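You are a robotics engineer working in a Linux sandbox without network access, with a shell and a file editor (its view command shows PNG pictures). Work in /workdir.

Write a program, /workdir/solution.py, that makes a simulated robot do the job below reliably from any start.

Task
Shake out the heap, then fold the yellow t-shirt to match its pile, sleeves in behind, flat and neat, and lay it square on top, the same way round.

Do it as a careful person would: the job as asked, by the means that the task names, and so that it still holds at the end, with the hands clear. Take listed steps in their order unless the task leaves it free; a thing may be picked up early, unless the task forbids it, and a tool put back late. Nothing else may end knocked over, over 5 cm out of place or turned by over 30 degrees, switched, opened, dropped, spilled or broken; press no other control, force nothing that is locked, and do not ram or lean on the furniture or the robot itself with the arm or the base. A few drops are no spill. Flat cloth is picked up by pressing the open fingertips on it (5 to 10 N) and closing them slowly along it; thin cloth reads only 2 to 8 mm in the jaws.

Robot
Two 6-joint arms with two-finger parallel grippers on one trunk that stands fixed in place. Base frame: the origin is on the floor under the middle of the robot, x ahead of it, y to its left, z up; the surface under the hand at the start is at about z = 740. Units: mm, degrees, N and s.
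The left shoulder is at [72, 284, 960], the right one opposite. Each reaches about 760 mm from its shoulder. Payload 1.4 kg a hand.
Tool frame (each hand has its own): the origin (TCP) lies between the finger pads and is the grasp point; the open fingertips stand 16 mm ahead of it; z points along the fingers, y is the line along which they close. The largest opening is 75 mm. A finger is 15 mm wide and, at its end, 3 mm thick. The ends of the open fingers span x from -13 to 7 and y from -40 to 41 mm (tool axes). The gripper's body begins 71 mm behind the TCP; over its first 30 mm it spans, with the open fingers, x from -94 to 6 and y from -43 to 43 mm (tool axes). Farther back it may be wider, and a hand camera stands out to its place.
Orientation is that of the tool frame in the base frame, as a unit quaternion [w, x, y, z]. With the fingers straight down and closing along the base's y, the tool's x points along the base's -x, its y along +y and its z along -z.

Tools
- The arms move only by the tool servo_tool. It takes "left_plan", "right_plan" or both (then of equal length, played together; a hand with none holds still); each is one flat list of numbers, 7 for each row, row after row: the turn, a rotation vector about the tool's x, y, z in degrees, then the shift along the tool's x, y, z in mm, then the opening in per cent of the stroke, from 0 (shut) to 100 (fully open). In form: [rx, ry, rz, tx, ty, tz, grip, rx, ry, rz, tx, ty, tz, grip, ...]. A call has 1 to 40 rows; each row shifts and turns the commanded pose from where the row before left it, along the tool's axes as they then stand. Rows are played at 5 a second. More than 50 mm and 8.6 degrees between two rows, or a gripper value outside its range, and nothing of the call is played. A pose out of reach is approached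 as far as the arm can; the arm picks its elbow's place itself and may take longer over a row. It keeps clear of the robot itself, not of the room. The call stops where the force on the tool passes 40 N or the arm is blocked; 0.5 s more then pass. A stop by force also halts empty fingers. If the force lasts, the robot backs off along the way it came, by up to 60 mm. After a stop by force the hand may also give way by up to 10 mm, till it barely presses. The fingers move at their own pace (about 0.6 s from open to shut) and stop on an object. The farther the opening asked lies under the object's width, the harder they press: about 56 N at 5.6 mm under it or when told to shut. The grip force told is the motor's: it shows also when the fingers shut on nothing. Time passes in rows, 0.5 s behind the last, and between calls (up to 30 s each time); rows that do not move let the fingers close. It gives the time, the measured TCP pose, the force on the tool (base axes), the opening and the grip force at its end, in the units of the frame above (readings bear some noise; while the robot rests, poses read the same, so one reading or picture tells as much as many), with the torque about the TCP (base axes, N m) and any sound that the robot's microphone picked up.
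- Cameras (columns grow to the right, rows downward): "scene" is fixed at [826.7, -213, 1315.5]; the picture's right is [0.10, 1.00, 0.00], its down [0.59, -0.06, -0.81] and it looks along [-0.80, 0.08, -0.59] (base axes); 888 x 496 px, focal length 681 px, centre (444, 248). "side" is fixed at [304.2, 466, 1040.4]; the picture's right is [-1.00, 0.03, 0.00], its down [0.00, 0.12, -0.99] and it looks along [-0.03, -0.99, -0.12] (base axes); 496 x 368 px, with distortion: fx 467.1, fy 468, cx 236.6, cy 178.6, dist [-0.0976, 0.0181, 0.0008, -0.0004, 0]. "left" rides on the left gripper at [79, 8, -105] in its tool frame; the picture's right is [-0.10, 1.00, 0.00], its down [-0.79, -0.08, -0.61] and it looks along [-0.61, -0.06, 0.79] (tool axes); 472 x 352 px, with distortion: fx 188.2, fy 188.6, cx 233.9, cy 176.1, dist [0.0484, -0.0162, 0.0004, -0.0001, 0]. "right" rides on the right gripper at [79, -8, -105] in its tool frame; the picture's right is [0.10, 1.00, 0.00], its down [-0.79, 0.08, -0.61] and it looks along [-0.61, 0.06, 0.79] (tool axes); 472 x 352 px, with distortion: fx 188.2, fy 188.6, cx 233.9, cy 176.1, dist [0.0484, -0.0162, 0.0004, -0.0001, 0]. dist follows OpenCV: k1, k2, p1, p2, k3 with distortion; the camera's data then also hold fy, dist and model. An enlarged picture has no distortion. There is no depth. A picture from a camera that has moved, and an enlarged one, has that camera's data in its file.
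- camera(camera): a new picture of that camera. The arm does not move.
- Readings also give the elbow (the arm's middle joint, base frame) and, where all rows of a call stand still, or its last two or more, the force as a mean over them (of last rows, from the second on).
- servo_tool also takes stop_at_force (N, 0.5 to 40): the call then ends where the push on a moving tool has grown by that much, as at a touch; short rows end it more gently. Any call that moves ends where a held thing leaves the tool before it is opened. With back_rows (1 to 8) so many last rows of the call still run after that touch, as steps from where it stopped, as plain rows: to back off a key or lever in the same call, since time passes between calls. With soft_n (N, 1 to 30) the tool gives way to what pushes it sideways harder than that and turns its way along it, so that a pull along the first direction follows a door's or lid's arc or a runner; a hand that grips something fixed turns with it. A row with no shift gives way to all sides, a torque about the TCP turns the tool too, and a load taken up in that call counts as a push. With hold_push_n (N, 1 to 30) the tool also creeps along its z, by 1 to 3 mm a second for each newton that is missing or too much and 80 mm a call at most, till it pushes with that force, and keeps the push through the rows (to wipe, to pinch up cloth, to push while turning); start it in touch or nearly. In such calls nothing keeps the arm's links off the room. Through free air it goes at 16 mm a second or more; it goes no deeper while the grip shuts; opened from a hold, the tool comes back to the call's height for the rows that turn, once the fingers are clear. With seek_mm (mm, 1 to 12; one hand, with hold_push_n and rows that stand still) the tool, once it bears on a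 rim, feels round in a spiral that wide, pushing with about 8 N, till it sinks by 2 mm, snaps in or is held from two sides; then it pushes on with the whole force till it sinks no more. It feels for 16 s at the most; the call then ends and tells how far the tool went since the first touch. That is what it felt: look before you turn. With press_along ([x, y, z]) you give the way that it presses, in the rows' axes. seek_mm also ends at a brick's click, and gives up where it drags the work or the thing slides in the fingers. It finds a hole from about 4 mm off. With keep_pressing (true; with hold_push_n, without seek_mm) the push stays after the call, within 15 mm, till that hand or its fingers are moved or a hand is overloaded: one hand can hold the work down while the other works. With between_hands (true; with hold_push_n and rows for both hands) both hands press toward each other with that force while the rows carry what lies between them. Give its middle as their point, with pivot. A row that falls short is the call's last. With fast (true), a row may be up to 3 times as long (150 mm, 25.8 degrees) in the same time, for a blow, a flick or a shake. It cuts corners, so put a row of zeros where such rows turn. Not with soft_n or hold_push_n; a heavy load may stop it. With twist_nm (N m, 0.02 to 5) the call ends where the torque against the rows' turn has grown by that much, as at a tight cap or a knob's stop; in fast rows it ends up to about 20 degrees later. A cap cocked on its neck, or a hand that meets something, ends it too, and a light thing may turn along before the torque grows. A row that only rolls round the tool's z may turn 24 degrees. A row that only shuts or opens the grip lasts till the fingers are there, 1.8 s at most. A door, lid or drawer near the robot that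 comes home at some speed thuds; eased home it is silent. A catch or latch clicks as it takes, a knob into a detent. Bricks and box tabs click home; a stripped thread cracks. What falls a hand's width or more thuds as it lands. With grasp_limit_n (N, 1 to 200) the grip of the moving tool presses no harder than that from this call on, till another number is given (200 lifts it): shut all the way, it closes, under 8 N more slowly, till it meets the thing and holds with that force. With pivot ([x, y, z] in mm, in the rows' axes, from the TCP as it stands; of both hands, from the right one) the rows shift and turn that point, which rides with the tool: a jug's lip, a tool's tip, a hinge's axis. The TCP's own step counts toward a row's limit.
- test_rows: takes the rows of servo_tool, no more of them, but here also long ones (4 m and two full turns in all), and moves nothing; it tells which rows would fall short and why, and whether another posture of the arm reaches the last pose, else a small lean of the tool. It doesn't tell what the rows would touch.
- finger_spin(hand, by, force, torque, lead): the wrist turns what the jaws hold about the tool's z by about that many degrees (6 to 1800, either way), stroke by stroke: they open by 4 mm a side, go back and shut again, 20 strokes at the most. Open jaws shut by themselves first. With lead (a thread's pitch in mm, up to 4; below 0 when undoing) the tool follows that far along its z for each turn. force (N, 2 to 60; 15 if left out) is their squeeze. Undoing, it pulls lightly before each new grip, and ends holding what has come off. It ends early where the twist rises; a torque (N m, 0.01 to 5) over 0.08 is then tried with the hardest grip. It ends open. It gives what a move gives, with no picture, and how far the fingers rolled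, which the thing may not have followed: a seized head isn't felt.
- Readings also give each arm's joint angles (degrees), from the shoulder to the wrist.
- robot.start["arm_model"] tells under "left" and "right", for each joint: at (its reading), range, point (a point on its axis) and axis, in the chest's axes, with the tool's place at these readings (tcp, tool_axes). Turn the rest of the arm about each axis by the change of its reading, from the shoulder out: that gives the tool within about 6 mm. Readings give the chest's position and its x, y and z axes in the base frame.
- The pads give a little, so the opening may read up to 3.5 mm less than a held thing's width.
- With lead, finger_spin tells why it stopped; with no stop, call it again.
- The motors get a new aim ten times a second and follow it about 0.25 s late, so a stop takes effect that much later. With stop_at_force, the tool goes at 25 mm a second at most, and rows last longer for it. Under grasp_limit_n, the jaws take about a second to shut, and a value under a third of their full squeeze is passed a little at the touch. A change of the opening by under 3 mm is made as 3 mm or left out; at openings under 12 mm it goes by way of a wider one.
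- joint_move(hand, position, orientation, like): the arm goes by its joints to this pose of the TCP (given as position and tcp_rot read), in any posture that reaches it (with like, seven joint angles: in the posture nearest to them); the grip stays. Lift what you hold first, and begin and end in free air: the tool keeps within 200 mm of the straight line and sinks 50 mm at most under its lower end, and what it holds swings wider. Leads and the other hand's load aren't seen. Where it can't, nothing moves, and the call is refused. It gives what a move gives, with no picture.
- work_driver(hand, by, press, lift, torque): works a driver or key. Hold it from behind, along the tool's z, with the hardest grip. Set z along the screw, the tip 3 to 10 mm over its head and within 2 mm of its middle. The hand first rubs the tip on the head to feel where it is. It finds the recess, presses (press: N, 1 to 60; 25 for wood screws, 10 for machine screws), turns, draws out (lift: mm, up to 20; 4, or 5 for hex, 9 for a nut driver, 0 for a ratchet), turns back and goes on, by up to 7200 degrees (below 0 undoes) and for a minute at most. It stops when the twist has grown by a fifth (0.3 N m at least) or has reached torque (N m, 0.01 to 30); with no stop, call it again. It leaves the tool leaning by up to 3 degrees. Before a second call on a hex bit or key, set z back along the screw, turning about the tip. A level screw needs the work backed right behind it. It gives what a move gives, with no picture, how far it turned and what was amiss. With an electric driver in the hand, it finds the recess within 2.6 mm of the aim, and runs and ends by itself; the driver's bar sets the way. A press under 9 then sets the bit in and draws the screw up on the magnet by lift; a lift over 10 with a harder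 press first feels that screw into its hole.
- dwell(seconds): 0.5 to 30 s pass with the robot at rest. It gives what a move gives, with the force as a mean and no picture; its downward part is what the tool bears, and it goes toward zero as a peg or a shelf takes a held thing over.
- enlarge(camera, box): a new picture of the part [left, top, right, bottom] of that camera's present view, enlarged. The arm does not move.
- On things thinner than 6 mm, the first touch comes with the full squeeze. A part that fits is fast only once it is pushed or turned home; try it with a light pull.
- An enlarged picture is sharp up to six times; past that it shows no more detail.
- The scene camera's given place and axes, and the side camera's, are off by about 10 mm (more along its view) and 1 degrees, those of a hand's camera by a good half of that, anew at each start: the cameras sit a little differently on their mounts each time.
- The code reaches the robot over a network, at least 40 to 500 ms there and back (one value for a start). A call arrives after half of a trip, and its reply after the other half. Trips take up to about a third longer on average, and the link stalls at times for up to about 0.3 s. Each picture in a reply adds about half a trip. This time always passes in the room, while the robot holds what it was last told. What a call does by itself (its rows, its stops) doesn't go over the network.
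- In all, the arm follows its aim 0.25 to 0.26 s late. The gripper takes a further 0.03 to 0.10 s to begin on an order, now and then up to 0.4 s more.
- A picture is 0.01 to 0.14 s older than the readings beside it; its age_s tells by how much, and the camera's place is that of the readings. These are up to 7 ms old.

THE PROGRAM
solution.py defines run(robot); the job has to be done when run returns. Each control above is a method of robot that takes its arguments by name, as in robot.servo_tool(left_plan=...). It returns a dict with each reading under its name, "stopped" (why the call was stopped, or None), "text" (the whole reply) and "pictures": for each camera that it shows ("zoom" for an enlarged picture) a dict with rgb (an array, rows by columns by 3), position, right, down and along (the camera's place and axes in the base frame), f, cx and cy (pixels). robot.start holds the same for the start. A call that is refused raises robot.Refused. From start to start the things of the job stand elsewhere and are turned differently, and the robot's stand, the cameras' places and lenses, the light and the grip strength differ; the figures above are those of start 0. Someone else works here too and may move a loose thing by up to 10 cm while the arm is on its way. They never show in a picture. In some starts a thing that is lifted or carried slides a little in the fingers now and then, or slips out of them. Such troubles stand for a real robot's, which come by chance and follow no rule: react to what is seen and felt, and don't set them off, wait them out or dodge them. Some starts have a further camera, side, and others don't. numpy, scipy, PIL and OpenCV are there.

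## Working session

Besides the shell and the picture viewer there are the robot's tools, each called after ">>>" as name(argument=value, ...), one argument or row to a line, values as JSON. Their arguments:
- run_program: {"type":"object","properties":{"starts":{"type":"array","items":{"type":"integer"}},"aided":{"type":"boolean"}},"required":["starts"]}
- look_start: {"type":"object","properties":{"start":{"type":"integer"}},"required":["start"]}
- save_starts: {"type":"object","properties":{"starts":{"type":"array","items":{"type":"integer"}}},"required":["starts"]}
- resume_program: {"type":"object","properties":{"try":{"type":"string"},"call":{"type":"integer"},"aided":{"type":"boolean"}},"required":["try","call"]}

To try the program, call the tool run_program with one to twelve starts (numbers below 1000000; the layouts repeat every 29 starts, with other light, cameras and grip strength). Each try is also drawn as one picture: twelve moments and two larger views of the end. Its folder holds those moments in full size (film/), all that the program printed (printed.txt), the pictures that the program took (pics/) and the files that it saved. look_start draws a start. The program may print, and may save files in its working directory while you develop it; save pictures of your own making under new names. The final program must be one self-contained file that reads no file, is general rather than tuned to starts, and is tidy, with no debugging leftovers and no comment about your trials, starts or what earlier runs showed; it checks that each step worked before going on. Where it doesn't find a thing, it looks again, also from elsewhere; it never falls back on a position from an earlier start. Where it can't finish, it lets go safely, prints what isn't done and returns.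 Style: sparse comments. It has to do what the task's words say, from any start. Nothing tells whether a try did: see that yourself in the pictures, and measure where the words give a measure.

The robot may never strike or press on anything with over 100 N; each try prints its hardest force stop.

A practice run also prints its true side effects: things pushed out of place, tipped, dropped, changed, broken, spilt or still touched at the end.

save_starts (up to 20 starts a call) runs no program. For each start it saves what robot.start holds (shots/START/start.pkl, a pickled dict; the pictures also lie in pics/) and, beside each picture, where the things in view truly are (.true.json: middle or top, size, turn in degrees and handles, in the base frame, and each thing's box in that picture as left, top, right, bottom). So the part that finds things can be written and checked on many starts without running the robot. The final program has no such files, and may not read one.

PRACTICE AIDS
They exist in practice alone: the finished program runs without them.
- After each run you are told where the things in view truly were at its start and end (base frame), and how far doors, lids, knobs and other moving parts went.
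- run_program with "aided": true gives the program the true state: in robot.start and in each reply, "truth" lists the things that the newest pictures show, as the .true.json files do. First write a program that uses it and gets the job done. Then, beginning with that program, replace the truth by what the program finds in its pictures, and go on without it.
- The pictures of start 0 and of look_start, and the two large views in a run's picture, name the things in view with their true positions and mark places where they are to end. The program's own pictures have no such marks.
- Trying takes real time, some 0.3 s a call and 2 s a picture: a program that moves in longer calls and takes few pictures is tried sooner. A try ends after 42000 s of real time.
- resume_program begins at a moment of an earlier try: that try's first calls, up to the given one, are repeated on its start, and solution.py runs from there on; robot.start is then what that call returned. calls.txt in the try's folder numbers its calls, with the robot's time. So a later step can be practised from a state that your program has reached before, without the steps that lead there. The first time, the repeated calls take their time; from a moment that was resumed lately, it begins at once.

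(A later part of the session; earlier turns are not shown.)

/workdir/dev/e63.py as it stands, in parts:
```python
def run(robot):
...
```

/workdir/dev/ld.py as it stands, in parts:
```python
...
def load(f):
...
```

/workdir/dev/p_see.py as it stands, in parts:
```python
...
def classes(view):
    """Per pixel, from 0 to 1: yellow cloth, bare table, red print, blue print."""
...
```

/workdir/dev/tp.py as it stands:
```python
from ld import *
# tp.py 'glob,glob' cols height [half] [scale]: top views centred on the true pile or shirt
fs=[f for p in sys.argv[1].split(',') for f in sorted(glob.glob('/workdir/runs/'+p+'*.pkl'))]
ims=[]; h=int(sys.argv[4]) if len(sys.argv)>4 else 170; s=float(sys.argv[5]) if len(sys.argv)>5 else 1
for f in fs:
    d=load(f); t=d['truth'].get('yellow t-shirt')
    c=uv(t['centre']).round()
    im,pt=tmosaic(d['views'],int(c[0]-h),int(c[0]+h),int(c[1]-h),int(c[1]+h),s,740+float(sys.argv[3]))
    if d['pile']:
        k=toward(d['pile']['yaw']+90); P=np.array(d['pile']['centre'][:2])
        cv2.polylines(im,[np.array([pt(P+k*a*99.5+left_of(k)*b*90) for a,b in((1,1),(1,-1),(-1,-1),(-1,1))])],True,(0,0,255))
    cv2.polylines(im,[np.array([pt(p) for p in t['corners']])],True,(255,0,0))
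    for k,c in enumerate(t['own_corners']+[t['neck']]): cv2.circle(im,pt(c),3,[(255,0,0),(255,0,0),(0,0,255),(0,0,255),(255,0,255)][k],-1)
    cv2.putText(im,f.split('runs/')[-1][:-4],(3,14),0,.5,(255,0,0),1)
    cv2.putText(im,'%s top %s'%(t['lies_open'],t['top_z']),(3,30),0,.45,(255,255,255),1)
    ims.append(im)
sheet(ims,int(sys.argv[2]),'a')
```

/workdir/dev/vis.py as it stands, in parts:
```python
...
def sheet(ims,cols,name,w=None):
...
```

```bash
cd /workdir/dev; cat shear.py; python3 shear.py '058_*' push | cut -c1-200
```

```text
# shear.py GLOB [kind]: how the two pile shirts moved in each draw / push / onto
import sys,glob,re,numpy as np
for d in sorted(glob.glob('/workdir/runs/'+sys.argv[1])):
    prev=None; what=[]
    for l in open(d+'/log.txt'):
        if l.startswith(('on pile','drawn','pushed')) or ' push ' in l or 'held at [' in l: what.append(l)
        m=re.findall(r'\((-?\d+), (-?\d+), (\d+)\)',l) if l.startswith('== find') else []
        if len(m)==2:
            a=np.array(m,float)
            if prev is not None and what:
                kind='draw' if what[0].startswith('on pile') else 'onto' if 'held' in what[0] else 'push'
                sh=lambda a:'%2.0f/%2.0f'%(np.linalg.norm(a[0,:2]-a[1,:2]),abs(a[0,2]-a[1,2]))
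                num=lambda s,k:np.array(re.findall(r'\[([^\]]*)\]',s)[k].split(),float)
                x=''
                if kind=='draw' and len(what)>1: x='finger %s z %s errz %s Fz %s'%((num(what[1],0)-num(what[0],0))[:2],[num(w,0)[2] for w in what],[num(w,1)[2] for w in what],[num(w,2)[2] for w in what])
                if kind=='push': x='%s miss %s %.0f'%(num(what[0],0),(a.mean(0)[:2]-num(what[0],1)).round(),a.mean(0)[2]-float(what[0].split()[-1]))+(' z %.0f err %.0f'%(num(what[1],0)[2],num(what[1],1)[2]) if len(what)>1 else '')
                if len(sys.argv)<3 or sys.argv[2]==kind: print(d.split('/')[-1],kind,sh(prev),'->',sh(a),'moved',(a.mean(0)-prev.mean(0)).round(),x.replace('np.float64',''))
            prev=a; what=[]
058_start0 push  8/ 3 ->  9/ 0 moved [130. 110.  74.] [  1.  54. 165.] miss [48.  8.] -11 z 752 err 5
058_start0 push  9/ 0 ->  5/ 1 moved [ 32. -10.  10.] [ 2. 45. 30.] miss [ 10. -10.] -4 z 752 err 5
058_start0 push  6/ 0 ->  9/ 0 moved [120. 126. -63.] [  1. -27. 210.] miss [ 24. -18.] -12 z 748 err 1
058_start0 push  9/ 0 -> 11/ 0 moved [68. 40.  9.] [ 1. 27. 45.] miss [32. -6.] -7 z 749 err 2
058_start0 push 11/ 0 -> 23/ 6 moved [ 44.  12. -12.] [  1. -54.  30.] miss [ 16. -20.] 1 z 759 err 12
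058_start1 push  6/ 3 ->  6/ 3 moved [0. 0. 0.] [ 0. 36. 30.] miss [  9. -28.] -9
058_start1 push  6/ 3 ->  8/ 1 moved [110.  88.  62.] [  1.  54. 135.] miss [23. -1.] -8 z 750 err 3
058_start1 push  8/ 1 ->  9/ 1 moved [14.  3.  4.] [ 2. 54. 30.] miss [-16.  13.] -11 z 749 err 2
058_start1 push  9/ 1 ->  7/ 0 moved [24. -5.  8.] [ 2. 45. 30.] miss [-6.  5.] -6 z 753 err 6
058_start1 push  8/ 0 ->  7/ 1 moved [118.  86. -68.] [  1. -27. 180.] miss [ -2. -44.] -20 z 748 err 1
058_start1 push  7/ 1 ->  8/ 1 moved [ 10.  64. -19.] [  0. -45.  60.] miss [-13.   2.] 4 z 742 err -5
058_start1 push  8/ 1 ->  7/ 1 moved [68.  2. 15.] [ 1. 18. 60.] miss [-4.  4.] 3 z 752 err 5
058_start10 push 10/ 3 ->  7/ 3 moved [38.  0.  6.] [ 1.  9. 45.] miss [-2.  6.] 3 z 748 err 2
058_start10 push  6/ 3 ->  8/ 1 moved [120.  98.  71.] [  1.  54. 150.] miss [29. -5.] -9 z 748 err 1
058_start10 push 10/ 1 -> 10/ 1 moved [124.  38. -89.] [  1. -45. 180.] miss [-15. -44.] -13 z 749 err 3
058_start10 push 10/ 1 ->  9/ 0 moved [ 2. 30. 12.] [ 0. 18. 30.] miss [-7. -8.] 1 z 748 err 1
058_start19 push 10/ 2 ->  8/ 1 moved [20. -2.  8.] [ 1. 27. 30.] miss [-7.  8.] 3 z 751 err 4
058_start2 push  9/ 3 ->  5/ 2 moved [68.  6. -6.] [ 1. -9. 60.] miss [10. 15.] 2 z 752 err 5
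058_start2 push  5/ 2 ->  8/ 2 moved [-8. 26. 10.] [ 0. 54. 30.] miss [14.  6.] -5 z 753 err 6
058_start2 push  8/ 2 ->  7/ 1 moved [102. 111.  70.] [  1.  54. 150.] miss [34.  9.] -8 z 753 err 6
058_start2 push  9/ 1 -> 15/ 0 moved [ 50.  35. -42.] [  1. -45.  90.] miss [ 25. -24.] -9 z 749 err 2
058_start2 push 15/ 0 ->  9/ 0 moved [ 80.   6. -45.] [  1. -45.  90.] miss [  2. -21.] -11 z 751 err 4
058_start2 push  9/ 0 ->  8/ 0 moved [-13.  50.  16.] [ 0. 18. 45.] miss [-14.   3.] 0 z 753 err 7
058_start21 push  7/ 2 ->  7/ 2 moved [97. 16.  5.] [  1.   0. 105.] miss [-3. 16.] 7 z 751 err 4
058_start21 push  7/ 2 ->  8/ 2 moved [109. 104.  67.] [  1.  54. 150.] miss [27. -3.] -9 z 752 err 5
058_start21 push 20/ 2 -> 17/ 3 moved [ 88.  47. -64.] [  1. -45. 120.] miss [ -1. -28.] -7 z 749 err 2
058_start21 push 17/ 3 -> 18/ 3 moved [-22.  84.  11.] [ 0. -9. 75.] miss [-22.  -4.] 13 z 751 err 4
058_start3 push  8/ 3 ->  9/ 1 moved [116.  98.  68.] [  1.  54. 150.] miss [ 22. -14.] -9 z 753 err 6
058_start3 push  9/ 1 ->  7/ 0 moved [ 5. 26.  8.] [ 1. 36. 30.] miss [ -4. -11.] -2 z 751 err 4
058_start3 push  9/ 1 -> 14/ 4 moved [127.  90. -66.] [  1. -54. 150.] miss [ 0. 14.] 12 z 757 err 10
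058_start3 push 14/ 4 -> 26/14 moved [ 60.  -2. -26.] [  1. -54.  60.] miss [-18.  -8.] 1 z 759 err 12
058_start3 push 26/14 -> 31/14 moved [ 62. -10.  -5.] [ 1. -9. 60.] miss [-16. -15.] -10 z 759 err 12
058_start6 push  8/ 2 ->  9/ 0 moved [ 98. 106.  64.] [  1.  54. 135.] miss [37. 20.] -9 z 753 err 6
058_start6 push  8/ 1 -> 14/ 1 moved [ 40.  42. -29.] [  1. -36.  75.] miss [12.  5.] -9 z 749 err 2
058_start6 push 14/ 1 -> 14/ 1 moved [ 92.  83. -11.] [  1.  -9. 120.] miss [ 6. 13.] -5 z 749 err 2
058_start6 push 14/ 1 ->  6/ 0 moved [ 77.  24. -30.] [  1. -36.  60.] miss [ 6. -2.] -13 z 753 err 6
058_start8 push  9/ 3 ->  9/ 3 moved [0. 0. 0.] [ 0. 54. 45.] miss [ 14. -44.] -21
058_start8 push  9/ 3 ->  8/ 3 moved [-11.  44.  11.] [ 0. 45. 45.] miss [-0.  0.] -7 z 751 err 4
058_start8 push  8/ 3 ->  9/ 1 moved [108.  80.  60.] [  1.  54. 135.] miss [ 22. -10.] -9 z 753 err 6
058_start8 push  9/ 1 ->  6/ 1 moved [15. -2.  6.] [ 2. 54. 30.] miss [-10.   6.] -9 z 751 err 4
058_start8 push  6/ 1 ->  7/ 3 moved [16. -4.  6.] [ 2. 45. 30.] miss [-10.   4.] -7 z 754 err 7
058_start8 push  7/ 3 ->  2/ 2 moved [ 92.  44. -72.] [  1. -54. 120.] miss [ -8. -26.] -7 z 747 err -0
058_start8 push  2/ 2 ->  4/ 2 moved [116.  -1.  -6.] [  1.  -9. 105.] miss [-2.  2.] 4 z 748 err 1
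058_start9 push 13/ 2 -> 53/25 moved [20. 58. 26.] [ 1. 45. 90.] miss [ -8. -36.] -10 z 761 err 14
058_start9 push 47/25 -> 51/26 moved [104.  94. -56.] [  1. -45. 150.] miss [-2. -8.] 5 z 757 err 10
058_start9 push 51/26 -> 107/12 moved [ 47.  16. -10.] [  1.  -9. 120.] miss [-65. -50.] -8 z 759 err 12
058_start9 push 107/12 -> 120/14 moved [3. 2. 1.] [ 1.  9. 75.] miss [-69. -42.] -13 z 761 err 14
058_start9 push 120/14 -> 120/14 moved [0. 0. 0.] [ 1.  9. 60.] miss [-58. -38.] -12 z 761 err 14
058_start9 push 120/14 -> 120/15 moved [ 0. -0.  0.] [ 1.  9. 60.] miss [-58. -38.] -12 z 762 err 15
```

```bash
cd /workdir/dev; python3 shear.py '058_*' draw | cut -c1-200; python3 shear.py '058_*' onto | cut -c1-200
```

```text
058_start0 draw  9/ 2 ->  8/ 3 moved [-161. -178.   -6.] finger [-168. -189.] z [(775.0), (770.0)] errz [(54.0), (51.0)] Fz [(3.0), (6.0)]
058_start0 draw  5/ 1 ->  6/ 0 moved [-220. -103.    2.] finger [-224. -111.] z [(776.0), (779.0)] errz [(55.0), (59.0)] Fz [(3.0), (7.0)]
058_start1 draw  8/ 2 ->  6/ 3 moved [-156. -148.   -4.] finger [-154. -150.] z [(776.0), (772.0)] errz [(54.0), (51.0)] Fz [(5.0), (5.0)]
058_start1 draw  7/ 0 ->  8/ 0 moved [-194.  -87.    0.] finger [-195.  -90.] z [(776.0), (779.0)] errz [(53.0), (55.0)] Fz [(4.0), (6.0)]
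058_start10 draw  7/ 3 ->  6/ 3 moved [-136.  -72.    0.] finger [-141.  -76.] z [(776.0), (774.0)] errz [(54.0), (51.0)] Fz [(3.0), (5.0)]
058_start10 draw  8/ 1 ->  8/ 0 moved [-171. -103.    2.] finger [-171. -105.] z [(776.0), (780.0)] errz [(51.0), (55.0)] Fz [(7.0), (7.0)]
058_start2 draw  5/ 2 ->  5/ 2 moved [-137. -102.   -3.] finger [-144. -109.] z [(776.0), (773.0)] errz [(55.0), (53.0)] Fz [(2.0), (4.0)]
058_start2 draw  7/ 1 -> 10/ 1 moved [-152. -144.   -3.] finger [-153. -150.] z [(775.0), (781.0)] errz [(52.0), (58.0)] Fz [(4.0), (6.0)]
058_start21 draw  7/ 2 ->  7/ 2 moved [-140. -152.   -3.] finger [-142. -158.] z [(775.0), (772.0)] errz [(54.0), (50.0)] Fz [(5.0), (5.0)]
058_start21 draw  8/ 2 -> 20/ 1 moved [-34. -24.   0.] finger [-165. -122.] z [(778.0), (737.0)] errz [(53.0), (13.0)] Fz [(3.0), (5.0)]
058_start21 draw 20/ 1 -> 20/ 2 moved [-119.  -86.   -0.] finger [-121.  -88.] z [(775.0), (776.0)] errz [(47.0), (48.0)] Fz [(6.0), (6.0)]
058_start3 draw  7/ 2 ->  8/ 3 moved [-216.  -73.    4.] finger [-222.  -78.] z [(774.0), (769.0)] errz [(52.0), (46.0)] Fz [(3.0), (5.0)]
058_start3 draw  7/ 0 ->  9/ 1 moved [-171. -121.   -2.] finger [-172. -126.] z [(774.0), (776.0)] errz [(50.0), (52.0)] Fz [(4.0), (7.0)]
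058_start6 draw 11/ 3 ->  8/ 2 moved [-147. -150.   -4.] finger [-158. -162.] z [(779.0), (774.0)] errz [(59.0), (56.0)] Fz [(4.0), (6.0)]
058_start6 draw  9/ 0 ->  8/ 1 moved [-148. -114.   -2.] finger [-150. -118.] z [(777.0), (781.0)] errz [(49.0), (54.0)] Fz [(6.0), (7.0)]
058_start8 draw 11/ 3 ->  9/ 3 moved [-173.  -62.    2.] finger [-176.  -62.] z [(775.0), (771.0)] errz [(53.0), (49.0)] Fz [(4.0), (4.0)]
058_start8 draw  7/ 3 ->  7/ 3 moved [-179. -114.   -1.] finger [-183. -120.] z [(775.0), (770.0)] errz [(52.0), (47.0)] Fz [(4.0), (5.0)]
058_start9 draw 12/ 2 -> 13/ 2 moved [-178. -154.   18.] finger [-172. -179.] z [(775.0), (767.0)] errz [(52.0), (44.0)] Fz [(2.0), (4.0)]
058_start9 draw 53/25 -> 48/25 moved [-58. -49.   7.] finger [-67. -63.] z [(771.0), (768.0)] errz [(42.0), (39.0)] Fz [(3.0), (2.0)]
058_start0 onto  6/ 0 ->  6/ 0 moved [0. 0. 0.] 
058_start1 onto  8/ 0 ->  8/ 0 moved [0. 0. 0.] 
058_start10 onto  8/ 0 -> 10/ 1 moved [ 8. -2. -0.] 
058_start2 onto 10/ 1 ->  9/ 1 moved [2. 0. 0.] 
058_start21 onto 20/ 2 -> 20/ 2 moved [0. 0. 0.] 
058_start3 onto  9/ 1 ->  9/ 1 moved [0. 0. 0.] 
058_start6 onto  8/ 1 ->  8/ 1 moved [0. 0. 0.] 
058_start8 onto  7/ 3 ->  7/ 3 moved [2. 0. 0.] 
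058_start9 onto 48/25 -> 47/25 moved [ 4.  2. -1.] 
```

```bash
cd /workdir/dev; for s in 0 3 9 21 6; do grep -E "^(behind|pushed)" ../runs/058_start$s/log.txt | cut -c1-130; echo; done
```

```text
behind   #238 t=322.0 r uv [174. 405. 749.] err [-0.  1.  1.] F [-1. -0.  1.] open 0.0 st [ 32.  11. -90.]
pushed   #239 t=334.4 r uv [437. 460. 752.] err [ 1. -3.  5.] F [-1. -0.  1.] open 0.0 st [ 52.  -8. -90.]
behind   #246 t=344.4 r uv [294. 573. 753.] err [-1.  2.  5.] F [-0. -1.  1.] open 0.0 st [45. 14. 90.]
pushed   #247 t=348.1 r uv [353. 533. 752.] err [-2.  2.  5.] F [-1. -0.  1.] open 0.0 st [47.  8. 90.]
behind   #281 t=396.8 r uv [199. 320. 750.] err [-2. -1.  2.] F [-0. -1.  0.] open 0.0 st [ 32. -25. -90.]
pushed   #282 t=408.9 r uv [260. 575. 748.] err [-2. -3.  1.] F [-2. -0. -0.] open 0.0 st [ 41.   2. -90.]
behind   #289 t=419.1 r uv [279. 527. 752.] err [-2. -3.  4.] F [-1. -1.  2.] open 0.0 st [ 43.   2. -90.]
pushed   #290 t=423.0 r uv [357. 555. 749.] err [-1. -1.  2.] F [-2. -1.  0.] open 0.0 st [ 48.  -2. -90.]
behind   #297 t=433.3 r uv [316. 634. 754.] err [-1.  2.  6.] F [-2. -1.  1.] open 0.0 st [52.  1. 90.]
pushed   #298 t=436.8 r uv [375. 681. 759.] err [ 2.  1. 12.] F [-4. -2.  3.] open 0.0 st [57.  1. 90.]

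behind   #205 t=272.0 r uv [179. 429. 752.] err [-3.  3.  4.] F [-2.  0.  1.] open 0.0 st [ 32.  11. -90.]
pushed   #206 t=283.5 r uv [429. 479. 753.] err [ 2. -2.  6.] F [-0. -1.  0.] open 0.0 st [ 52.  -8. -90.]
behind   #213 t=293.7 r uv [411. 456. 754.] err [2. 1. 6.] F [-2.  0.  1.] open 0.0 st [ 51.  -8. -90.]
pushed   #214 t=296.9 r uv [441. 508. 751.] err [ 2. -3.  4.] F [-1. -0. -0.] open 0.0 st [ 54.  -5. -90.]
behind   #248 t=345.4 r uv [172. 383. 752.] err [-1.  0.  4.] F [-1.  1.  1.] open 0.0 st [ 32. -21. -90.]
pushed   #249 t=356.7 r uv [286. 610. 757.] err [ 0.  4. 10.] F [-1. -0.  1.] open 0.0 st [ 45.  11. -90.]
behind   #256 t=366.7 r uv [266. 605. 753.] err [-1.  3.  5.] F [-1. -0.  2.] open 0.0 st [46.  6. 90.]
pushed   #257 t=372.2 r uv [380. 650. 759.] err [-1.  7. 12.] F [-2. -1.  1.] open 0.0 st [55.  3. 90.]
behind   #264 t=382.2 r uv [336. 597. 754.] err [-3.  4.  6.] F [-2. -0.  2.] open 0.0 st [51.  6. 90.]
pushed   #265 t=386.5 r uv [429. 595. 759.] err [ 0.  9. 12.] F [-2. -0.  2.] open 0.0 st [56.  2. 90.]

behind   #275 t=408.0 r uv [254. 379. 755.] err [3. 1. 7.] F [-1.  0.  1.] open 0.0 st [ 33. -12. -90.]
pushed   #276 t=415.1 r uv [367. 481. 761.] err [ 5.  1. 14.] F [ 0. -0.  0.] open 0.0 st [ 45. -15. -90.]
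behind   #310 t=470.2 r uv [221. 385. 756.] err [5. 1. 8.] F [-1. -0. -1.] open 0.0 st [ 32. -23. -90.]
pushed   #311 t=480.6 r uv [273. 608. 757.] err [ 3.  1. 10.] F [-0. -1. -0.] open 0.0 st [ 44.   7. -90.]
behind   #318 t=492.5 r uv [278. 551. 761.] err [ 4.  3. 13.] F [-0. -1. -0.] open 0.0 st [43.  0. 90.]
pushed   #319 t=499.2 r uv [394. 627. 759.] err [ 1.  2. 12.] F [-3. -2.  1.] open 0.0 st [55.  1. 90.]
behind   #330 t=515.3 r uv [324. 569. 762.] err [ 4.  6. 14.] F [-1. -0. -0.] open 0.0 st [48.  2. 90.]
pushed   #331 t=520.1 r uv [415. 595. 761.] err [ 3.  3. 14.] F [-1.  0.  1.] open 0.0 st [55.  0. 90.]
behind   #342 t=536.4 r uv [327. 569. 763.] err [ 5.  3. 15.] F [-1. -1.  1.] open 0.0 st [48.  2. 90.]
pushed   #343 t=540.6 r uv [402. 597. 761.] err [ 1.  5. 14.] F [-2. -1.  1.] open 0.0 st [54.  0. 90.]
behind   #354 t=556.8 r uv [326. 568. 763.] err [ 3.  4. 15.] F [-1. -1.  0.] open 0.0 st [48.  2. 90.]
pushed   #355 t=561.0 r uv [405. 594. 762.] err [ 2.  4. 15.] F [-0.  1.  1.] open 0.0 st [54.  0. 90.]

behind   #49 t=77.2 r uv [218. 652. 753.] err [-1.  1.  5.] F [-1. -1.  2.] open 0.0 st [45. 12. 90.]
pushed   #50 t=83.0 r uv [349. 654. 751.] err [-3.  2.  4.] F [-2. -1.  0.] open 0.0 st [53.  4. 90.]
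behind   #242 t=314.6 r uv [176. 462. 750.] err [-2.  3.  2.] F [-1. -0.  0.] open 0.0 st [ 32.  11. -90.]
pushed   #243 t=326.0 r uv [421. 527. 752.] err [-0. -1.  5.] F [-1. -1.  0.] open 0.0 st [ 53.  -6. -90.]
behind   #290 t=387.4 r uv [159. 433. 748.] err [-3.  1.  0.] F [-1.  0.  1.] open 0.0 st [ 32. -16. -90.]
pushed   #291 t=396.1 r uv [242. 607. 749.] err [-4.  0.  2.] F [-0.  0.  0.] open 0.0 st [ 42.   9. -90.]
behind   #298 t=405.6 r uv [370. 447. 752.] err [-3. -0.  4.] F [-2. -0.  0.] open 0.0 st [ 45. -17. -90.]
pushed   #299 t=410.2 r uv [347. 543. 751.] err [-0. -3.  4.] F [-1. -1.  1.] open 0.0 st [ 47. -14. -90.]

behind   #270 t=429.6 r uv [159. 414. 751.] err [-1. -1.  3.] F [ 0. -0.  1.] open 0.0 st [ 32.   5. -90.]
pushed   #271 t=440.1 r uv [378. 499. 753.] err [ 1. -4.  6.] F [-2. -1.  0.] open 0.0 st [ 48. -12. -90.]
behind   #305 t=497.5 r uv [157. 365. 751.] err [-2. -2.  3.] F [-1.  1.  0.] open 0.0 st [ 32. -22. -90.]
pushed   #306 t=503.9 r uv [166. 490. 749.] err [-2. -3.  2.] F [-1. -1.  0.] open 0.0 st [ 32.  -8. -90.]
behind   #313 t=515.9 r uv [175. 455. 751.] err [ 1. -1.  4.] F [-1. -1.  1.] open 0.0 st [ 32.  -8. -90.]
pushed   #314 t=522.7 r uv [269. 565. 749.] err [-0. -5.  2.] F [-1. -0.  1.] open 0.0 st [ 41.  -1. -90.]
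behind   #321 t=534.8 r uv [253. 592. 754.] err [-1. -1.  6.] F [-1. -1.  1.] open 0.0 st [44.  0. 90.]
pushed   #322 t=539.8 r uv [327. 666. 753.] err [-1. -1.  6.] F [-2. -2.  2.] open 0.0 st [52.  3. 90.]
```

```bash
cd /workdir/dev; sed -n '8,60p' ../runs/058_start19/log.txt | cut -c1-140; echo; grep -B8 -A3 "call 162" ../runs/058_start9/log.txt | cut -c1-160
```

```text
    box [399. 687.] theta 81 [164. 193.] fill 0.95
== shirt #61 t=100 real 193 top 852.0 open 0.21
    fit 15.94 86.48 20.0 0.22 False [-63. 473.] [97. 24.]
    aim left [ 2. -8.] 0.96 [ 0. -0.  4.]
    aim right [ 4. -2.] 0.96 [2. 3. 5.]
pressed  #65 t=105.5 l uv [ 83. 456. 754.] err [-7. 24. 36.] F [-1.  0.  7.] open 25.8 st [36.  0.  0.]
pressed  #65 t=105.5 r uv [-46. 581. 743.] err [ 4.  3. 15.] F [ 0. -1.  7.] open 26.2 st [  0.   0. -24.]
closed   #66 t=107.0 l uv [ 77. 456. 754.] err [-3. 28. 39.] F [0. 1. 6.] open 0.0 st [36.  0.  0.]
closed   #66 t=107.0 r uv [-41. 578. 743.] err [ 1.  8. 18.] F [ 0.  1. 10.] open 2.4 st [  0.   0. -24.]
pinched  #67 t=108.0 l uv [ 78. 441. 758.] err [3. 0. 2.] F [ 1. -3.  0.] open 0.0 st [36.  0.  0.]
pinched  #67 t=108.0 r uv [-43. 571. 747.] err [-3.  0. -5.] F [ 0.  1. -1.] open 2.0 st [  0.   0. -24.]
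    aim left [  6. -10.] 0.96 [ 0. -5. 10.]
pressed  #70 t=111.5 l uv [ 78. 452. 754.] err [-10.  21.  36.] F [-1.  1.  5.] open 25.8 st [36.  0. -1.]
closed   #71 t=113.0 l uv [ 75. 452. 754.] err [-3. 26. 39.] F [0. 0. 6.] open 3.4 st [36.  0. -1.]
pinched  #72 t=114.0 l uv [ 79. 440. 757.] err [6. 0. 1.] F [ 1. -3.  1.] open 3.4 st [36.  0. -1.]
    stretch 229.9 218.38
    stretch 279.9 274.49
    stretch 329.9 324.3
    stretch 379.9 372.17
    stretch 429.9 416.89
    stretch 479.9 438.56
hung     #79 t=123.1 l uv [ 244.  329. 1168.] err [-1. 20. -1.] F [0. 6. 2.] open 3.1 st [ 46.   0. -26.]
hung     #79 t=123.1 r uv [ 234.  768. 1168.] err [ 12. -20.  -2.] F [ 0. -4.  0.] open 2.0 st [ 74.  -0. -50.]
    lane [ 53. 470.] 345.0 440.56
laid     #101 t=136.9 l uv [ 62. 265. 749.] err [-1. 16.  3.] F [ 1. -2. -0.] open 3.1 st [ -5.  -7. -30.]
laid     #101 t=136.9 r uv [ 45. 681. 745.] err [ 2. -9. -1.] F [ 2. -0.  3.] open 2.0 st [  0.   0. -61.]
== shirt #113 t=155 real 1215 top 61.0 open 0.34
== shirt #119 t=161 real 1220 top 61.0 open 0.34
== shirt #125 t=166 real 1226 top 61.0 open 0.34
    FAILED the shirt is not to be seen
== shirt #135 t=178 real 1235 top 61.0 open 0.34
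== shirt #141 t=184 real 1241 top 61.0 open 0.34
== shirt #147 t=190 real 1246 top 61.0 open 0.34
GAVE UP the shirt is not to be seen
END 196.8 home [378. 688.] pile [399. 687.] -9.14164352416995

laid     #147 t=218.4 l uv [-27. 433. 763.] err [ 5. 18. 17.] F [ 1. -2.  0.] open 3.4 st [ 44. -24. -11.]
laid     #147 t=218.4 r uv [-95. 685. 744.] err [ 5. -9. -2.] F [ 2. -1.  2.] open 1.9 st [   0.   -0. -108.]
== shirt #156 t=231 real 2204 top 770.0 open 0.92
    fit 3.36 180.25 2.09 0.95 False [294. 585.] [-99. -15.]
    side -1.0 992 454 -10.63 [188. 147. 146. 147.] [294. 585.] [-99. -15.]
    edge [-42. 410.] [-125.  358.] 84
    aim right [ 2. -0.] 0.94 [0. 2. 2.]
pressed  #161 t=239.9 r uv [-39. 403. 744.] err [ 5.  1. 13.] F [ 4. -3. 20.] open 37.9 st [ -0. -18. -61.]
   !! call 162 servo_tool stopped: stopped in row 2 (right hand): the force on the tool passed its limit at 40 N (the readings are from after the stop); the com
    FAILED stopped in row 2 (right hand): the force on the tool passed its limit at 40 N (the readings are from after the stop); the commanded pose is now the m
== shirt #173 t=254 real 2323 top 770.0 open 0.91
    side -1.0 904 395 -8.25 [183. 144. 143. 142.] [288. 579.] [-99. -15.]
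```

View /workdir/runs/058_start19/film.png

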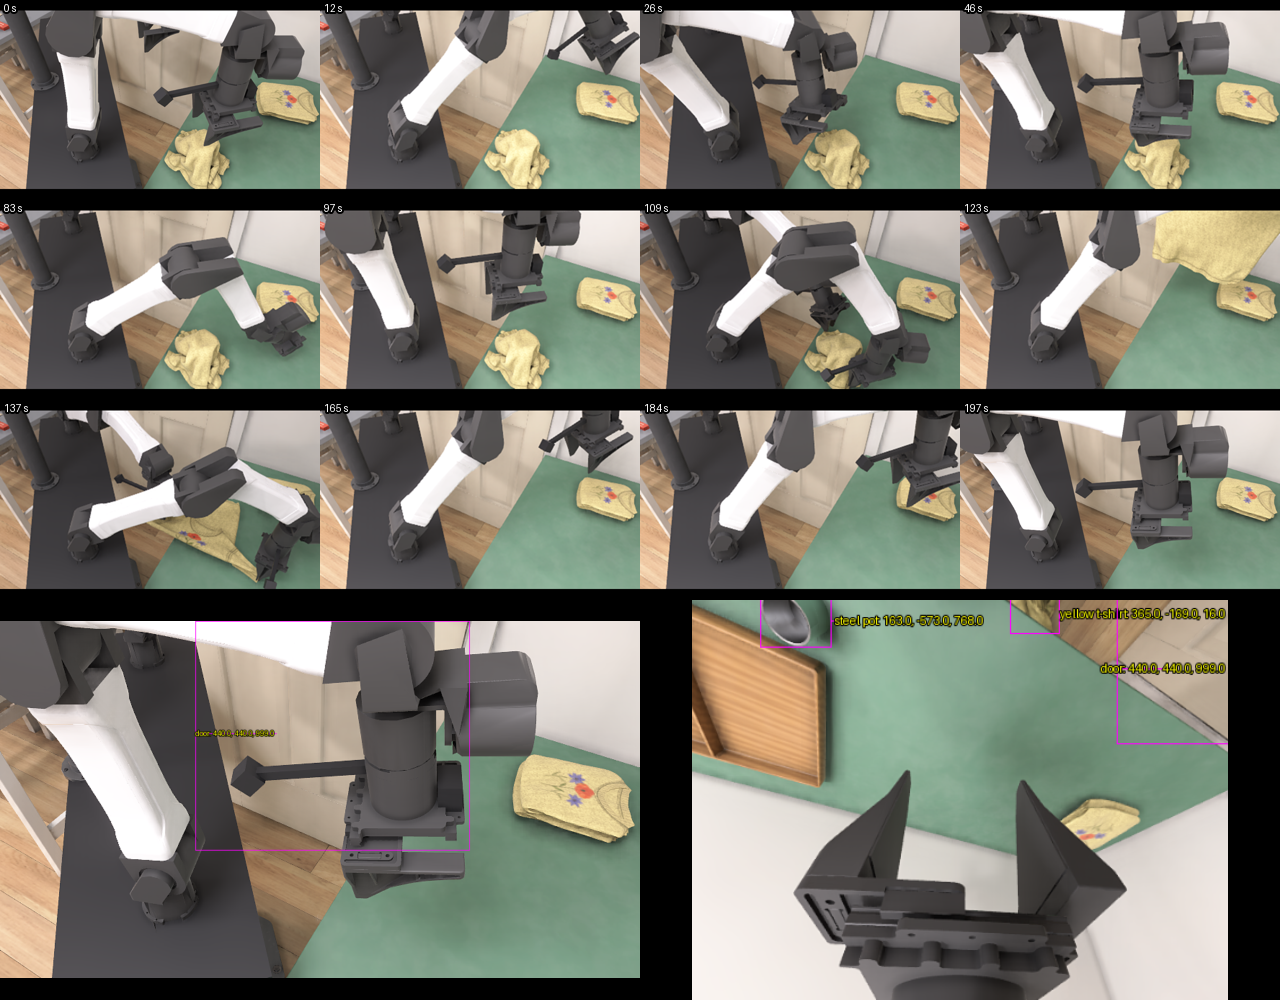

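```bash
cd /workdir/dev; for s in 21 10 0 7 9 6 5 2; do echo $s; grep -E "^(hung|laid)|lane|!!" ../runs/058_start$s/log.txt | head -10 | cut -c1-140; done
```

```text
21
hung     #78 t=112.5 l uv [ 240.  344. 1171.] err [-3. 10.  1.] F [-0.  5.  0.] open 2.7 st [ 49.   0. -27.]
hung     #78 t=112.5 r uv [ 226.  754. 1166.] err [  5. -11.  -4.] F [-1. -4. -1.] open 2.7 st [ 69.  -0. -51.]
    lane [-68. 531.] 385.0 411.73
laid     #82 t=119.7 l uv [-54. 336. 754.] err [ 5. 11.  8.] F [ 1. -2.  1.] open 2.7 st [ 28. -25. -30.]
laid     #82 t=119.7 r uv [-77. 733. 746.] err [ 2. -4. -0.] F [1. 1. 0.] open 2.7 st [ -0.  -0. -77.]
hung     #105 t=148.7 l uv [ 246.  342. 1172.] err [ 3. 23.  2.] F [0. 7. 2.] open 2.4 st [ 48.   0. -30.]
hung     #105 t=148.7 r uv [ 234.  763. 1161.] err [ 14. -17.  -9.] F [ 1. -3. -0.] open 3.1 st [ 72.  -0. -53.]
    lane [-53. 531.] 385.0 423.61
laid     #109 t=155.9 l uv [-37. 341. 759.] err [ 6. 22. 13.] F [0. 1. 1.] open 2.4 st [ 30. -25. -30.]
laid     #109 t=155.9 r uv [-62. 729. 749.] err [  2. -13.   3.] F [-1. -4.  2.] open 2.7 st [ -0.  -0. -77.]
10
hung     #73 t=113.0 l uv [ 242.  343. 1173.] err [-1.  7.  3.] F [-1. -0. -1.] open 1.9 st [ 50.  -0. -30.]
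hung     #73 t=113.0 r uv [ 230.  757. 1161.] err [  6. -10.  -9.] F [ 0. -3. -1.] open 2.2 st [ 70.  -0. -53.]
    lane [-37. 533.] 385.0 417.0
laid     #80 t=122.1 l uv [-25. 336. 755.] err [ 3. 11.  9.] F [ 1. -2.  1.] open 1.7 st [ 30. -23. -30.]
laid     #80 t=122.1 r uv [-44. 735. 745.] err [ 2. -6. -1.] F [0. 0. 2.] open 2.4 st [  0.  -0. -77.]
hung     #103 t=156.1 l uv [ 246.  345. 1173.] err [ 2. 17.  3.] F [-0.  4. -2.] open 2.2 st [ 50.  -0. -30.]
hung     #103 t=156.1 r uv [ 234.  757. 1165.] err [ 11. -18.  -5.] F [-2. -6. -2.] open 3.1 st [ 70.  -0. -55.]
    lane [-37. 533.] 385.0 414.38
laid     #110 t=165.0 l uv [-21. 345. 756.] err [ 6. 19. 10.] F [1. 2. 0.] open 2.2 st [ 30. -23. -30.]
laid     #110 t=165.0 r uv [-44. 729. 749.] err [  3. -11.   3.] F [ 0. -1.  1.] open 2.9 st [  0.  -0. -77.]
0
hung     #66 t=93.6 l uv [ 238.  333. 1168.] err [-2. 23. -2.] F [ 0.  6. -0.] open 2.4 st [ 46.  -0. -30.]
hung     #66 t=93.6 r uv [ 229.  770. 1160.] err [ 18. -17. -10.] F [ 2. -3.  0.] open 2.1 st [ 72.  -0. -54.]
    lane [-44. 526.] 385.0 438.39
laid     #70 t=101.5 l uv [-28. 321. 756.] err [ 3. 14. 11.] F [ 1. -0.  0.] open 2.4 st [ 27. -23. -30.]
laid     #70 t=101.5 r uv [-57. 735. 748.] err [ -0. -10.   1.] F [-0. -3.  2.] open 2.1 st [ -0.  -0. -77.]
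hung     #93 t=133.6 l uv [ 238.  343. 1171.] err [-1. 16.  2.] F [ 0.  2. -2.] open 3.6 st [ 49.  -0. -30.]
hung     #93 t=133.6 r uv [ 221.  752. 1168.] err [  8. -17.  -3.] F [ 1. -3.  0.] open 2.7 st [ 69.  -0. -52.]
    lane [-59. 526.] 385.0 411.99
laid     #97 t=141.2 l uv [-42. 338. 758.] err [ 5. 18. 13.] F [ 0. -1.  0.] open 3.6 st [ 30. -25. -30.]
laid     #97 t=141.2 r uv [-67. 721. 746.] err [  4. -11.  -1.] F [1. 0. 2.] open 2.7 st [ -0.  -0. -77.]
7
hung     #66 t=89.1 l uv [ 245.  332. 1183.] err [-0. 20. 13.] F [ 0.  3. -2.] open 2.1 st [ 46.  -0. -30.]
hung     #66 t=89.1 r uv [ 235.  768. 1161.] err [ 13. -18.  -9.] F [ 1. -4. -0.] open 2.3 st [ 72.  -0. -54.]
    lane [ 53. 470.] 345.0 438.62
   !! call 89 left hand out of reach, approached as far as the arm can: row 13 (row 13: the arm would meet the robot's body; short by 6.0 mm
laid     #91 t=101.2 l uv [ 64. 267. 750.] err [ 1. 17.  5.] F [-1.  1.  0.] open 1.9 st [ -5.  -7. -30.]
laid     #91 t=101.2 r uv [ 46. 678. 746.] err [  3. -11.  -0.] F [3. 2. 2.] open 2.1 st [  0.  -0. -65.]
   !! call 92 left hand out of reach, approached as far as the arm can: row 3 (row 3: the arm would meet the robot's body; short by 29.0 mm 
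hung     #114 t=127.4 l uv [ 260.  442. 1178.] err [-4.  2.  8.] F [-1.  2. -1.] open 1.9 st [66. -0. 11.]
hung     #114 t=127.4 r uv [ 208.  677. 1161.] err [  5. -15.  -9.] F [ 1. -2.  0.] open 2.7 st [ 49.   0. 108.]
    lane [-77. 548.] 455.0 242.51
9
hung     #66 t=108.8 l uv [ 247.  330. 1171.] err [ 2. 21.  1.] F [-0.  5. -2.] open 1.1 st [ 47.  -0. -30.]
hung     #66 t=108.8 r uv [ 239.  772. 1153.] err [ 15. -16. -17.] F [ 1. -3.  1.] open 2.8 st [ 74.  -0. -52.]
    lane [ 53. 470.] 345.0 444.0
laid     #88 t=125.1 l uv [ 65. 264. 747.] err [ 1. 16.  1.] F [0. 1. 0.] open 0.7 st [ -6.  -7. -30.]
laid     #88 t=125.1 r uv [ 45. 680. 746.] err [  1. -12.   1.] F [ 2. -1.  1.] open 2.6 st [  0.  -0. -62.]
hung     #111 t=162.7 l uv [ 245.  340. 1168.] err [ 1. 11. -2.] F [ 0.  2. -2.] open 2.8 st [ 50.  -0. -30.]
hung     #111 t=162.7 r uv [ 230.  755. 1169.] err [  6. -13.  -1.] F [-2. -5. -2.] open 3.2 st [ 71.  -0. -50.]
    lane [-36. 530.] 385.0 416.94
laid     #118 t=172.6 l uv [-19. 338. 754.] err [ 8. 16.  8.] F [ 2. -1.  0.] open 2.8 st [ 30. -23. -30.]
laid     #118 t=172.6 r uv [-42. 729. 746.] err [  3. -10.   0.] F [ 1. -1.  1.] open 2.9 st [  0.  -0. -73.]
6
hung     #66 t=112.6 l uv [ 241.  336. 1169.] err [-1. 19. -1.] F [-0.  7.  2.] open 1.4 st [ 48.  -0. -30.]
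hung     #66 t=112.6 r uv [ 232.  765. 1160.] err [ 15. -17. -10.] F [ 1. -6. -0.] open 2.2 st [ 72.  -0. -55.]
    lane [-55. 530.] 385.0 431.48
laid     #70 t=121.2 l uv [-40. 327. 755.] err [ 4. 13.  9.] F [ 0. -1.  0.] open 1.1 st [ 30. -25. -30.]
laid     #70 t=121.2 r uv [-61. 738. 748.] err [ 6. -7.  2.] F [2. 1. 4.] open 2.2 st [ -0.   0. -79.]
hung     #92 t=157.7 l uv [ 242.  359. 1175.] err [ 2. 16.  5.] F [ 0.  3. -2.] open 2.5 st [ 51.  -0. -30.]
hung     #92 t=157.7 r uv [ 228.  739. 1167.] err [ 10. -17.  -3.] F [-1. -5. -1.] open 1.4 st [ 67.  -0. -51.]
    lane [-70. 530.] 397.68 381.88
laid     #96 t=166.5 l uv [-55. 355. 757.] err [ 6. 16. 11.] F [0. 0. 1.] open 2.5 st [ 30. -25. -30.]
laid     #96 t=166.5 r uv [-76. 712. 749.] err [ 4. -9.  2.] F [2. 2. 2.] open 1.4 st [ -0.   0. -78.]
5
   !! call 66 servo_tool stopped: stopped in row 1 (left hand): the held thing left the tool; the commanded pose is now the measured one
2
hung     #74 t=112.6 l uv [ 242.  331. 1175.] err [-0. 18.  6.] F [-0.  3. -3.] open 4.0 st [ 46.  -0. -30.]
hung     #74 t=112.6 r uv [ 231.  769. 1164.] err [ 15. -19.  -7.] F [-0. -6. -1.] open 2.4 st [ 72.  -0. -54.]
    lane [-55. 530.] 385.0 440.34
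laid     #78 t=120.8 l uv [-41. 324. 755.] err [ 3. 14. 10.] F [ 0. -1.  1.] open 3.6 st [ 24. -25. -30.]
laid     #78 t=120.8 r uv [-64. 743. 747.] err [ 3. -7.  1.] F [2. 0. 3.] open 2.4 st [ -0.  -0. -78.]
hung     #97 t=145.8 l uv [ 260.  462. 1163.] err [-5.  6. -7.] F [0. 5. 1.] open 3.2 st [69. -0. 17.]
hung     #97 t=145.8 r uv [ 201.  730. 1166.] err [  8. -14.  -4.] F [ 1. -2.  1.] open 3.2 st [63. -0. 60.]
    lane [-95. 587.] 455.0 276.21
laid     #101 t=154.6 l uv [-56. 466. 764.] err [ 6. 13. 18.] F [ 0. -1.  2.] open 3.2 st [ 58. -25. -11.]
laid     #101 t=154.6 r uv [-121.  718.  749.] err [ 8. -3.  2.] F [0. 1. 1.] open 2.8 st [-0. -0. 29.]
```

```bash
cd /workdir/dev; python3 - <<'E'
import glob,subprocess
out=[]
for s in (0,6,7,9,10,21):
    fs=sorted(glob.glob(f'/workdir/runs/058_start{s}/v*_shirt.pkl'))[1:3]
    out+=[f.split('runs/')[1][:-10] for f in fs]
fs=sorted(glob.glob(f'/workdir/runs/058_start7/v*_shirt.pkl'))[3:5]+sorted(glob.glob(f'/workdir/runs/058_start5/v*_shirt.pkl'))[1:6:2]
out+=[f.split('runs/')[1][:-10] for f in fs]
subprocess.run(['python3','tp.py',','.join(out),'6','4','290','2.3'])
E
```

```text
(no output)
```

View /workdir/v/a.jpg

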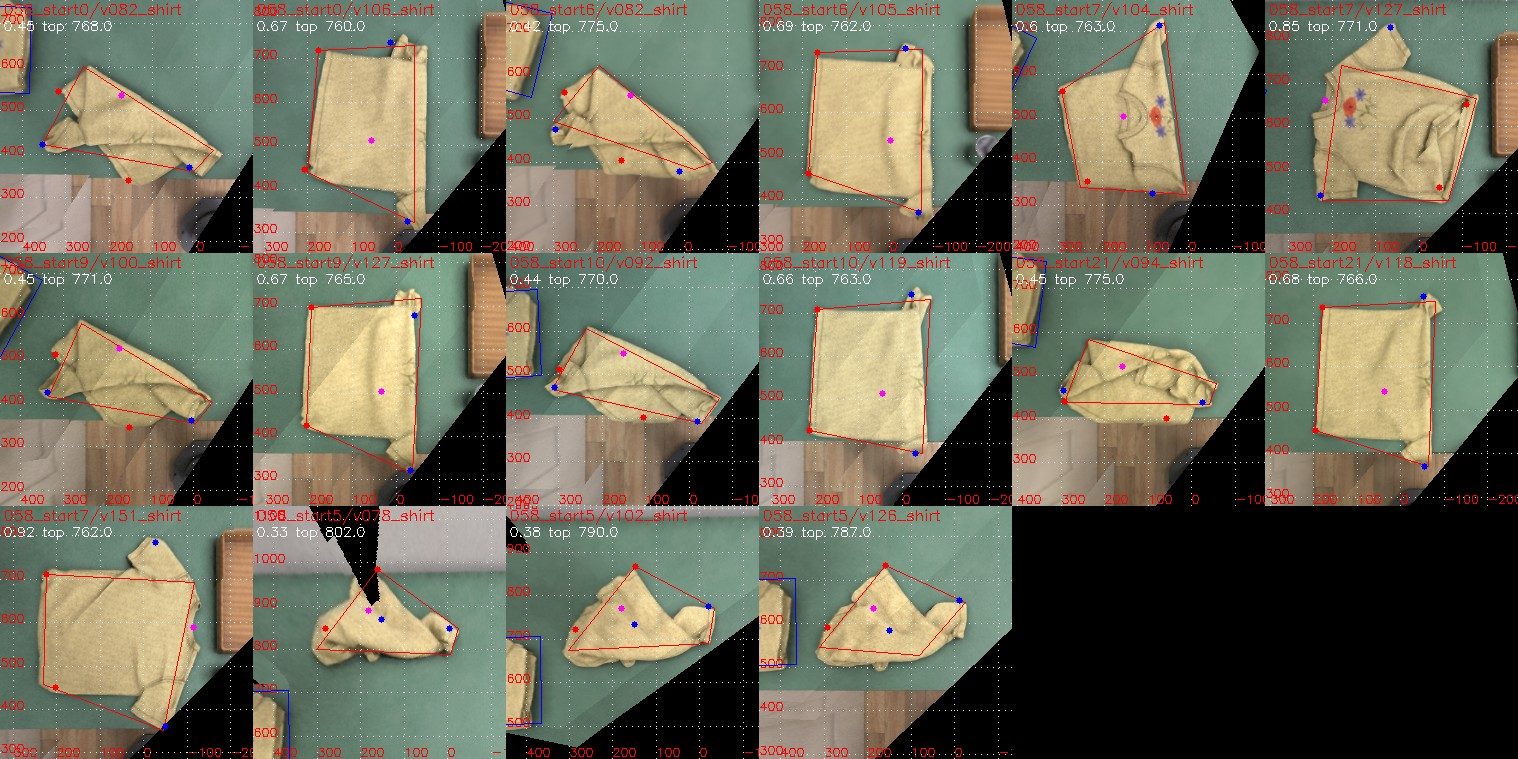

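```bash
cd /workdir/dev; tail -9 ../runs/058_start6/log.txt | cut -c1-150; tail -9 ../runs/058_start8/log.txt | cut -c1-150; grep -B8 "call 66" ../runs/058_start5/log.txt | cut -c1-150;  tail -22 ../runs/058_start5/log.txt | cut -c1-150; grep -B22 -A2 "did not catch" ../runs/058_start6/log.txt | cut -c1-150; python3 - <<'E'
from ld import *
ims=[]
for s in (6,8):
    f=sorted(glob.glob(f'/workdir/runs/058_start{s}/v*_find.pkl'))[-4]
    d=load(f)
    for v in d['views']:
        c=classes(v)
        print(s,(c[...,2]>.5)[v.clear].sum(),(c[...,3]>.5)[v.clear].sum())
        ims.append(cv2.resize(v.rgb[40:220,120:360],None,fx=1.6,fy=1.6))
sheet(ims,4,'a')
E
```

```text
    push [  1 -36  60] [426. 658.] 106.36
behind   #321 t=534.8 r uv [253. 592. 754.] err [-1. -1.  6.] F [-1. -1.  1.] open 0.0 st [44.  0. 90.]
pushed   #322 t=539.8 r uv [327. 666. 753.] err [-1. -1.  6.] F [-2. -2.  2.] open 0.0 st [52.  3. 90.]
== find #327 t=546 real 3902 top 820.0 open 0.32 (431, 659, 93) (432, 653, 93)
== find #331 t=551 real 3906 top 820.0 open 0.32 (431, 659, 93) (432, 653, 93)
== find #335 t=555 real 3910 top 820.0 open 0.32 (431, 659, 93) (432, 653, 93)
== find #339 t=560 real 3914 top 820.0 open 0.32 (431, 659, 93) (432, 653, 93)
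GAVE UP the folded shirts are not to be seen
END 567.8 home [428. 654.] pile [371. 636.] -20.30732250213623
    push [  1  -9 105] [500. 510.] 82.42
behind   #308 t=479.4 r uv [282. 525. 752.] err [1. 1. 4.] F [-1. -0.  1.] open 0.0 st [42. 10. 90.]
pushed   #309 t=485.4 r uv [409. 530. 748.] err [-3.  1.  1.] F [-1. -0.  0.] open 0.0 st [52.  5. 90.]
== find #314 t=492 real 3124 top 826.0 open 0.32 (496, 511, 87) (499, 513, 85)
== find #318 t=496 real 3128 top 826.0 open 0.32 (496, 511, 87) (499, 513, 85)
== find #322 t=500 real 3132 top 826.0 open 0.32 (496, 511, 87) (499, 513, 85)
== find #326 t=504 real 3136 top 826.0 open 0.32 (496, 511, 87) (499, 513, 85)
GAVE UP the folded shirts are not to be seen
END 512.0 home [503. 524.] pile [395. 518.] -13.719615936279297
closed   #58 t=92.0 r uv [ -7. 613. 744.] err [-0. 10. 21.] F [-1. -1. 10.] open 4.6 st [ -0.   0. -22.]
pinched  #59 t=92.9 l uv [113. 484. 760.] err [1. 1. 3.] F [ 1. -3.  0.] open 3.9 st [41. -0. -0.]
pinched  #59 t=92.9 r uv [ -9. 605. 749.] err [-4. -0. -3.] F [-0. -0. -0.] open 4.4 st [ -0.   0. -22.]
    stretch 221.66 216.6
    stretch 271.66 264.09
    stretch 321.66 312.11
    stretch 371.66 364.18
    stretch 421.66 406.34
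   !! call 66 servo_tool stopped: stopped in row 1 (left hand): the held thing left the tool; the commanded pose is now the measured one
slid     #94 t=139.0 r uv [153. 729. 753.] err [14. 29. 28.] F [1. 3. 5.] open 74.6 st [ 21. -11.  27.]
== shirt #102 t=146 real 905 top 790.0 open 0.38
    fit 14.1 108.78 19.19 0.39 False [258. 792.] [-75. -66.]
pressed  #104 t=150.3 r uv [154. 733. 751.] err [ 9. 16. 25.] F [1. 1. 9.] open 74.6 st [ 22. -13.  32.]
slid     #106 t=153.2 r uv [154. 664. 748.] err [ 9. 26. 23.] F [1. 3. 6.] open 74.6 st [ 6. -5. 38.]
== shirt #114 t=160 real 1048 top 790.0 open 0.39
    fit 14.17 112.02 19.24 0.39 False [261. 722.] [-76. -65.]
pressed  #116 t=164.5 r uv [151. 661. 748.] err [ 5.  9. 22.] F [ 0. -0. 10.] open 74.6 st [ 9. -5. 38.]
slid     #118 t=167.3 r uv [154. 591. 747.] err [11. 22. 20.] F [1. 4. 8.] open 74.6 st [-0.  0. 44.]
== shirt #126 t=174 real 1196 top 787.0 open 0.39
    fit 14.44 108.04 19.2 0.39 False [256. 659.] [-72. -70.]
    aim left [ 4. -4.] 0.88 [-2.  4.  1.]
    aim right [-0.  6.] 0.95 [ 1. -5.  7.]
pressed  #130 t=180.1 l uv [305. 549. 750.] err [ 3. 16. 31.] F [0. 3. 2.] open 26.4 st [56. -3.  2.]
pressed  #130 t=180.1 r uv [250. 642. 749.] err [10.  9. 24.] F [1. 3. 5.] open 31.1 st [ 19.  28. -55.]
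closed   #131 t=181.7 l uv [300. 549. 749.] err [ 9. 19. 33.] F [0. 1. 3.] open 2.0 st [56. -3.  2.]
closed   #131 t=181.7 r uv [251. 638. 748.] err [14. 18. 27.] F [0. 1. 7.] open 2.0 st [ 19.  28. -55.]
pinched  #132 t=182.6 l uv [294. 548. 763.] err [ 2. -0.  4.] F [ 0. -4.  0.] open 2.0 st [56. -3.  2.]
pinched  #132 t=182.6 r uv [243. 628. 758.] err [-3.  0. -0.] F [-1. -1. -0.] open 2.0 st [ 19.  28. -55.]
    FAILED the arms would come too close
GAVE UP the shirt could not be laid out flat
END 200.7 home [456. 586.] pile [456. 586.] 0.0
hung     #92 t=157.7 r uv [ 228.  739. 1167.] err [ 10. -17.  -3.] F [-1. -5. -1.] open 1.4 st [ 67.  -0. -51.]
    lane [-70. 530.] 397.68 381.88
laid     #96 t=166.5 l uv [-55. 355. 757.] err [ 6. 16. 11.] F [0. 0. 1.] open 2.5 st [ 30. -25. -30.]
laid     #96 t=166.5 r uv [-76. 712. 749.] err [ 4. -9.  2.] F [2. 2. 2.] open 1.4 st [ -0.   0. -78.]
== shirt #105 t=178 real 1476 top 762.0 open 0.69
    fit 8.77 170.27 2.52 0.72 False [-210.  543.] [100.   8.]
    aim left [  6. -18.] 0.98 [ 2.  1. 11.]
    aim right [10.  2.] 0.98 [ 3.  1. 11.]
pressed  #109 t=185.2 l uv [160. 484. 748.] err [ 0. 20. 29.] F [ 1. -0.  5.] open 26.3 st [39.  2. -2.]
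pressed  #109 t=185.2 r uv [160. 718. 750.] err [ 2. 10. 27.] F [1. 0. 6.] open 35.0 st [  11.  -21. -108.]
closed   #110 t=187.0 l uv [153. 483. 748.] err [ 4. 21. 32.] F [1. 1. 2.] open 2.2 st [39.  2. -2.]
closed   #110 t=187.0 r uv [151. 712. 747.] err [ 6. 14. 28.] F [1. 0. 5.] open 0.0 st [  11.  -21. -108.]
pinched  #111 t=188.2 l uv [152. 478. 760.] err [5. 1. 4.] F [ 0. -3.  0.] open 2.2 st [39.  2. -2.]
pinched  #111 t=188.2 r uv [153. 707. 765.] err [ 1. -0.  8.] F [-2. -3.  1.] open 0.0 st [  11.  -22. -108.]
    aim right [16.  2.] 0.97 [3. 0. 7.]
pressed  #114 t=192.1 r uv [160. 716. 750.] err [ 2.  9. 27.] F [ 2. -1.  6.] open 35.0 st [  10.  -20. -108.]
closed   #115 t=193.8 r uv [148. 709. 747.] err [ 4. 12. 27.] F [ 2. -1.  7.] open 0.0 st [  10.  -20. -108.]
pinched  #116 t=194.9 r uv [150. 706. 761.] err [-1. -1.  4.] F [-3. -3.  0.] open 0.0 st [  10.  -20. -108.]
    aim right [22.  2.] 0.96 [ 5.  1. 12.]
pressed  #119 t=199.1 r uv [155. 710. 749.] err [ 2.  9. 28.] F [ 1. -1.  7.] open 26.0 st [   8.  -19. -108.]
closed   #120 t=200.7 r uv [148. 707. 746.] err [ 5. 12. 29.] F [ 1. -1.  8.] open 0.0 st [   8.  -19. -108.]
pinched  #121 t=201.8 r uv [149. 701. 760.] err [-1. -2.  5.] F [-1. -0.  0.] open 0.0 st [   8.  -19. -108.]
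    FAILED the fingers did not catch the cloth
== shirt #132 t=217 real 1802 top 762.0 open 0.68
    fit 8.47 162.21 2.28 0.7 False [-202.  563.] [100.   5.]
6 133 9
6 113 44
8 25 103
8 10 61
```

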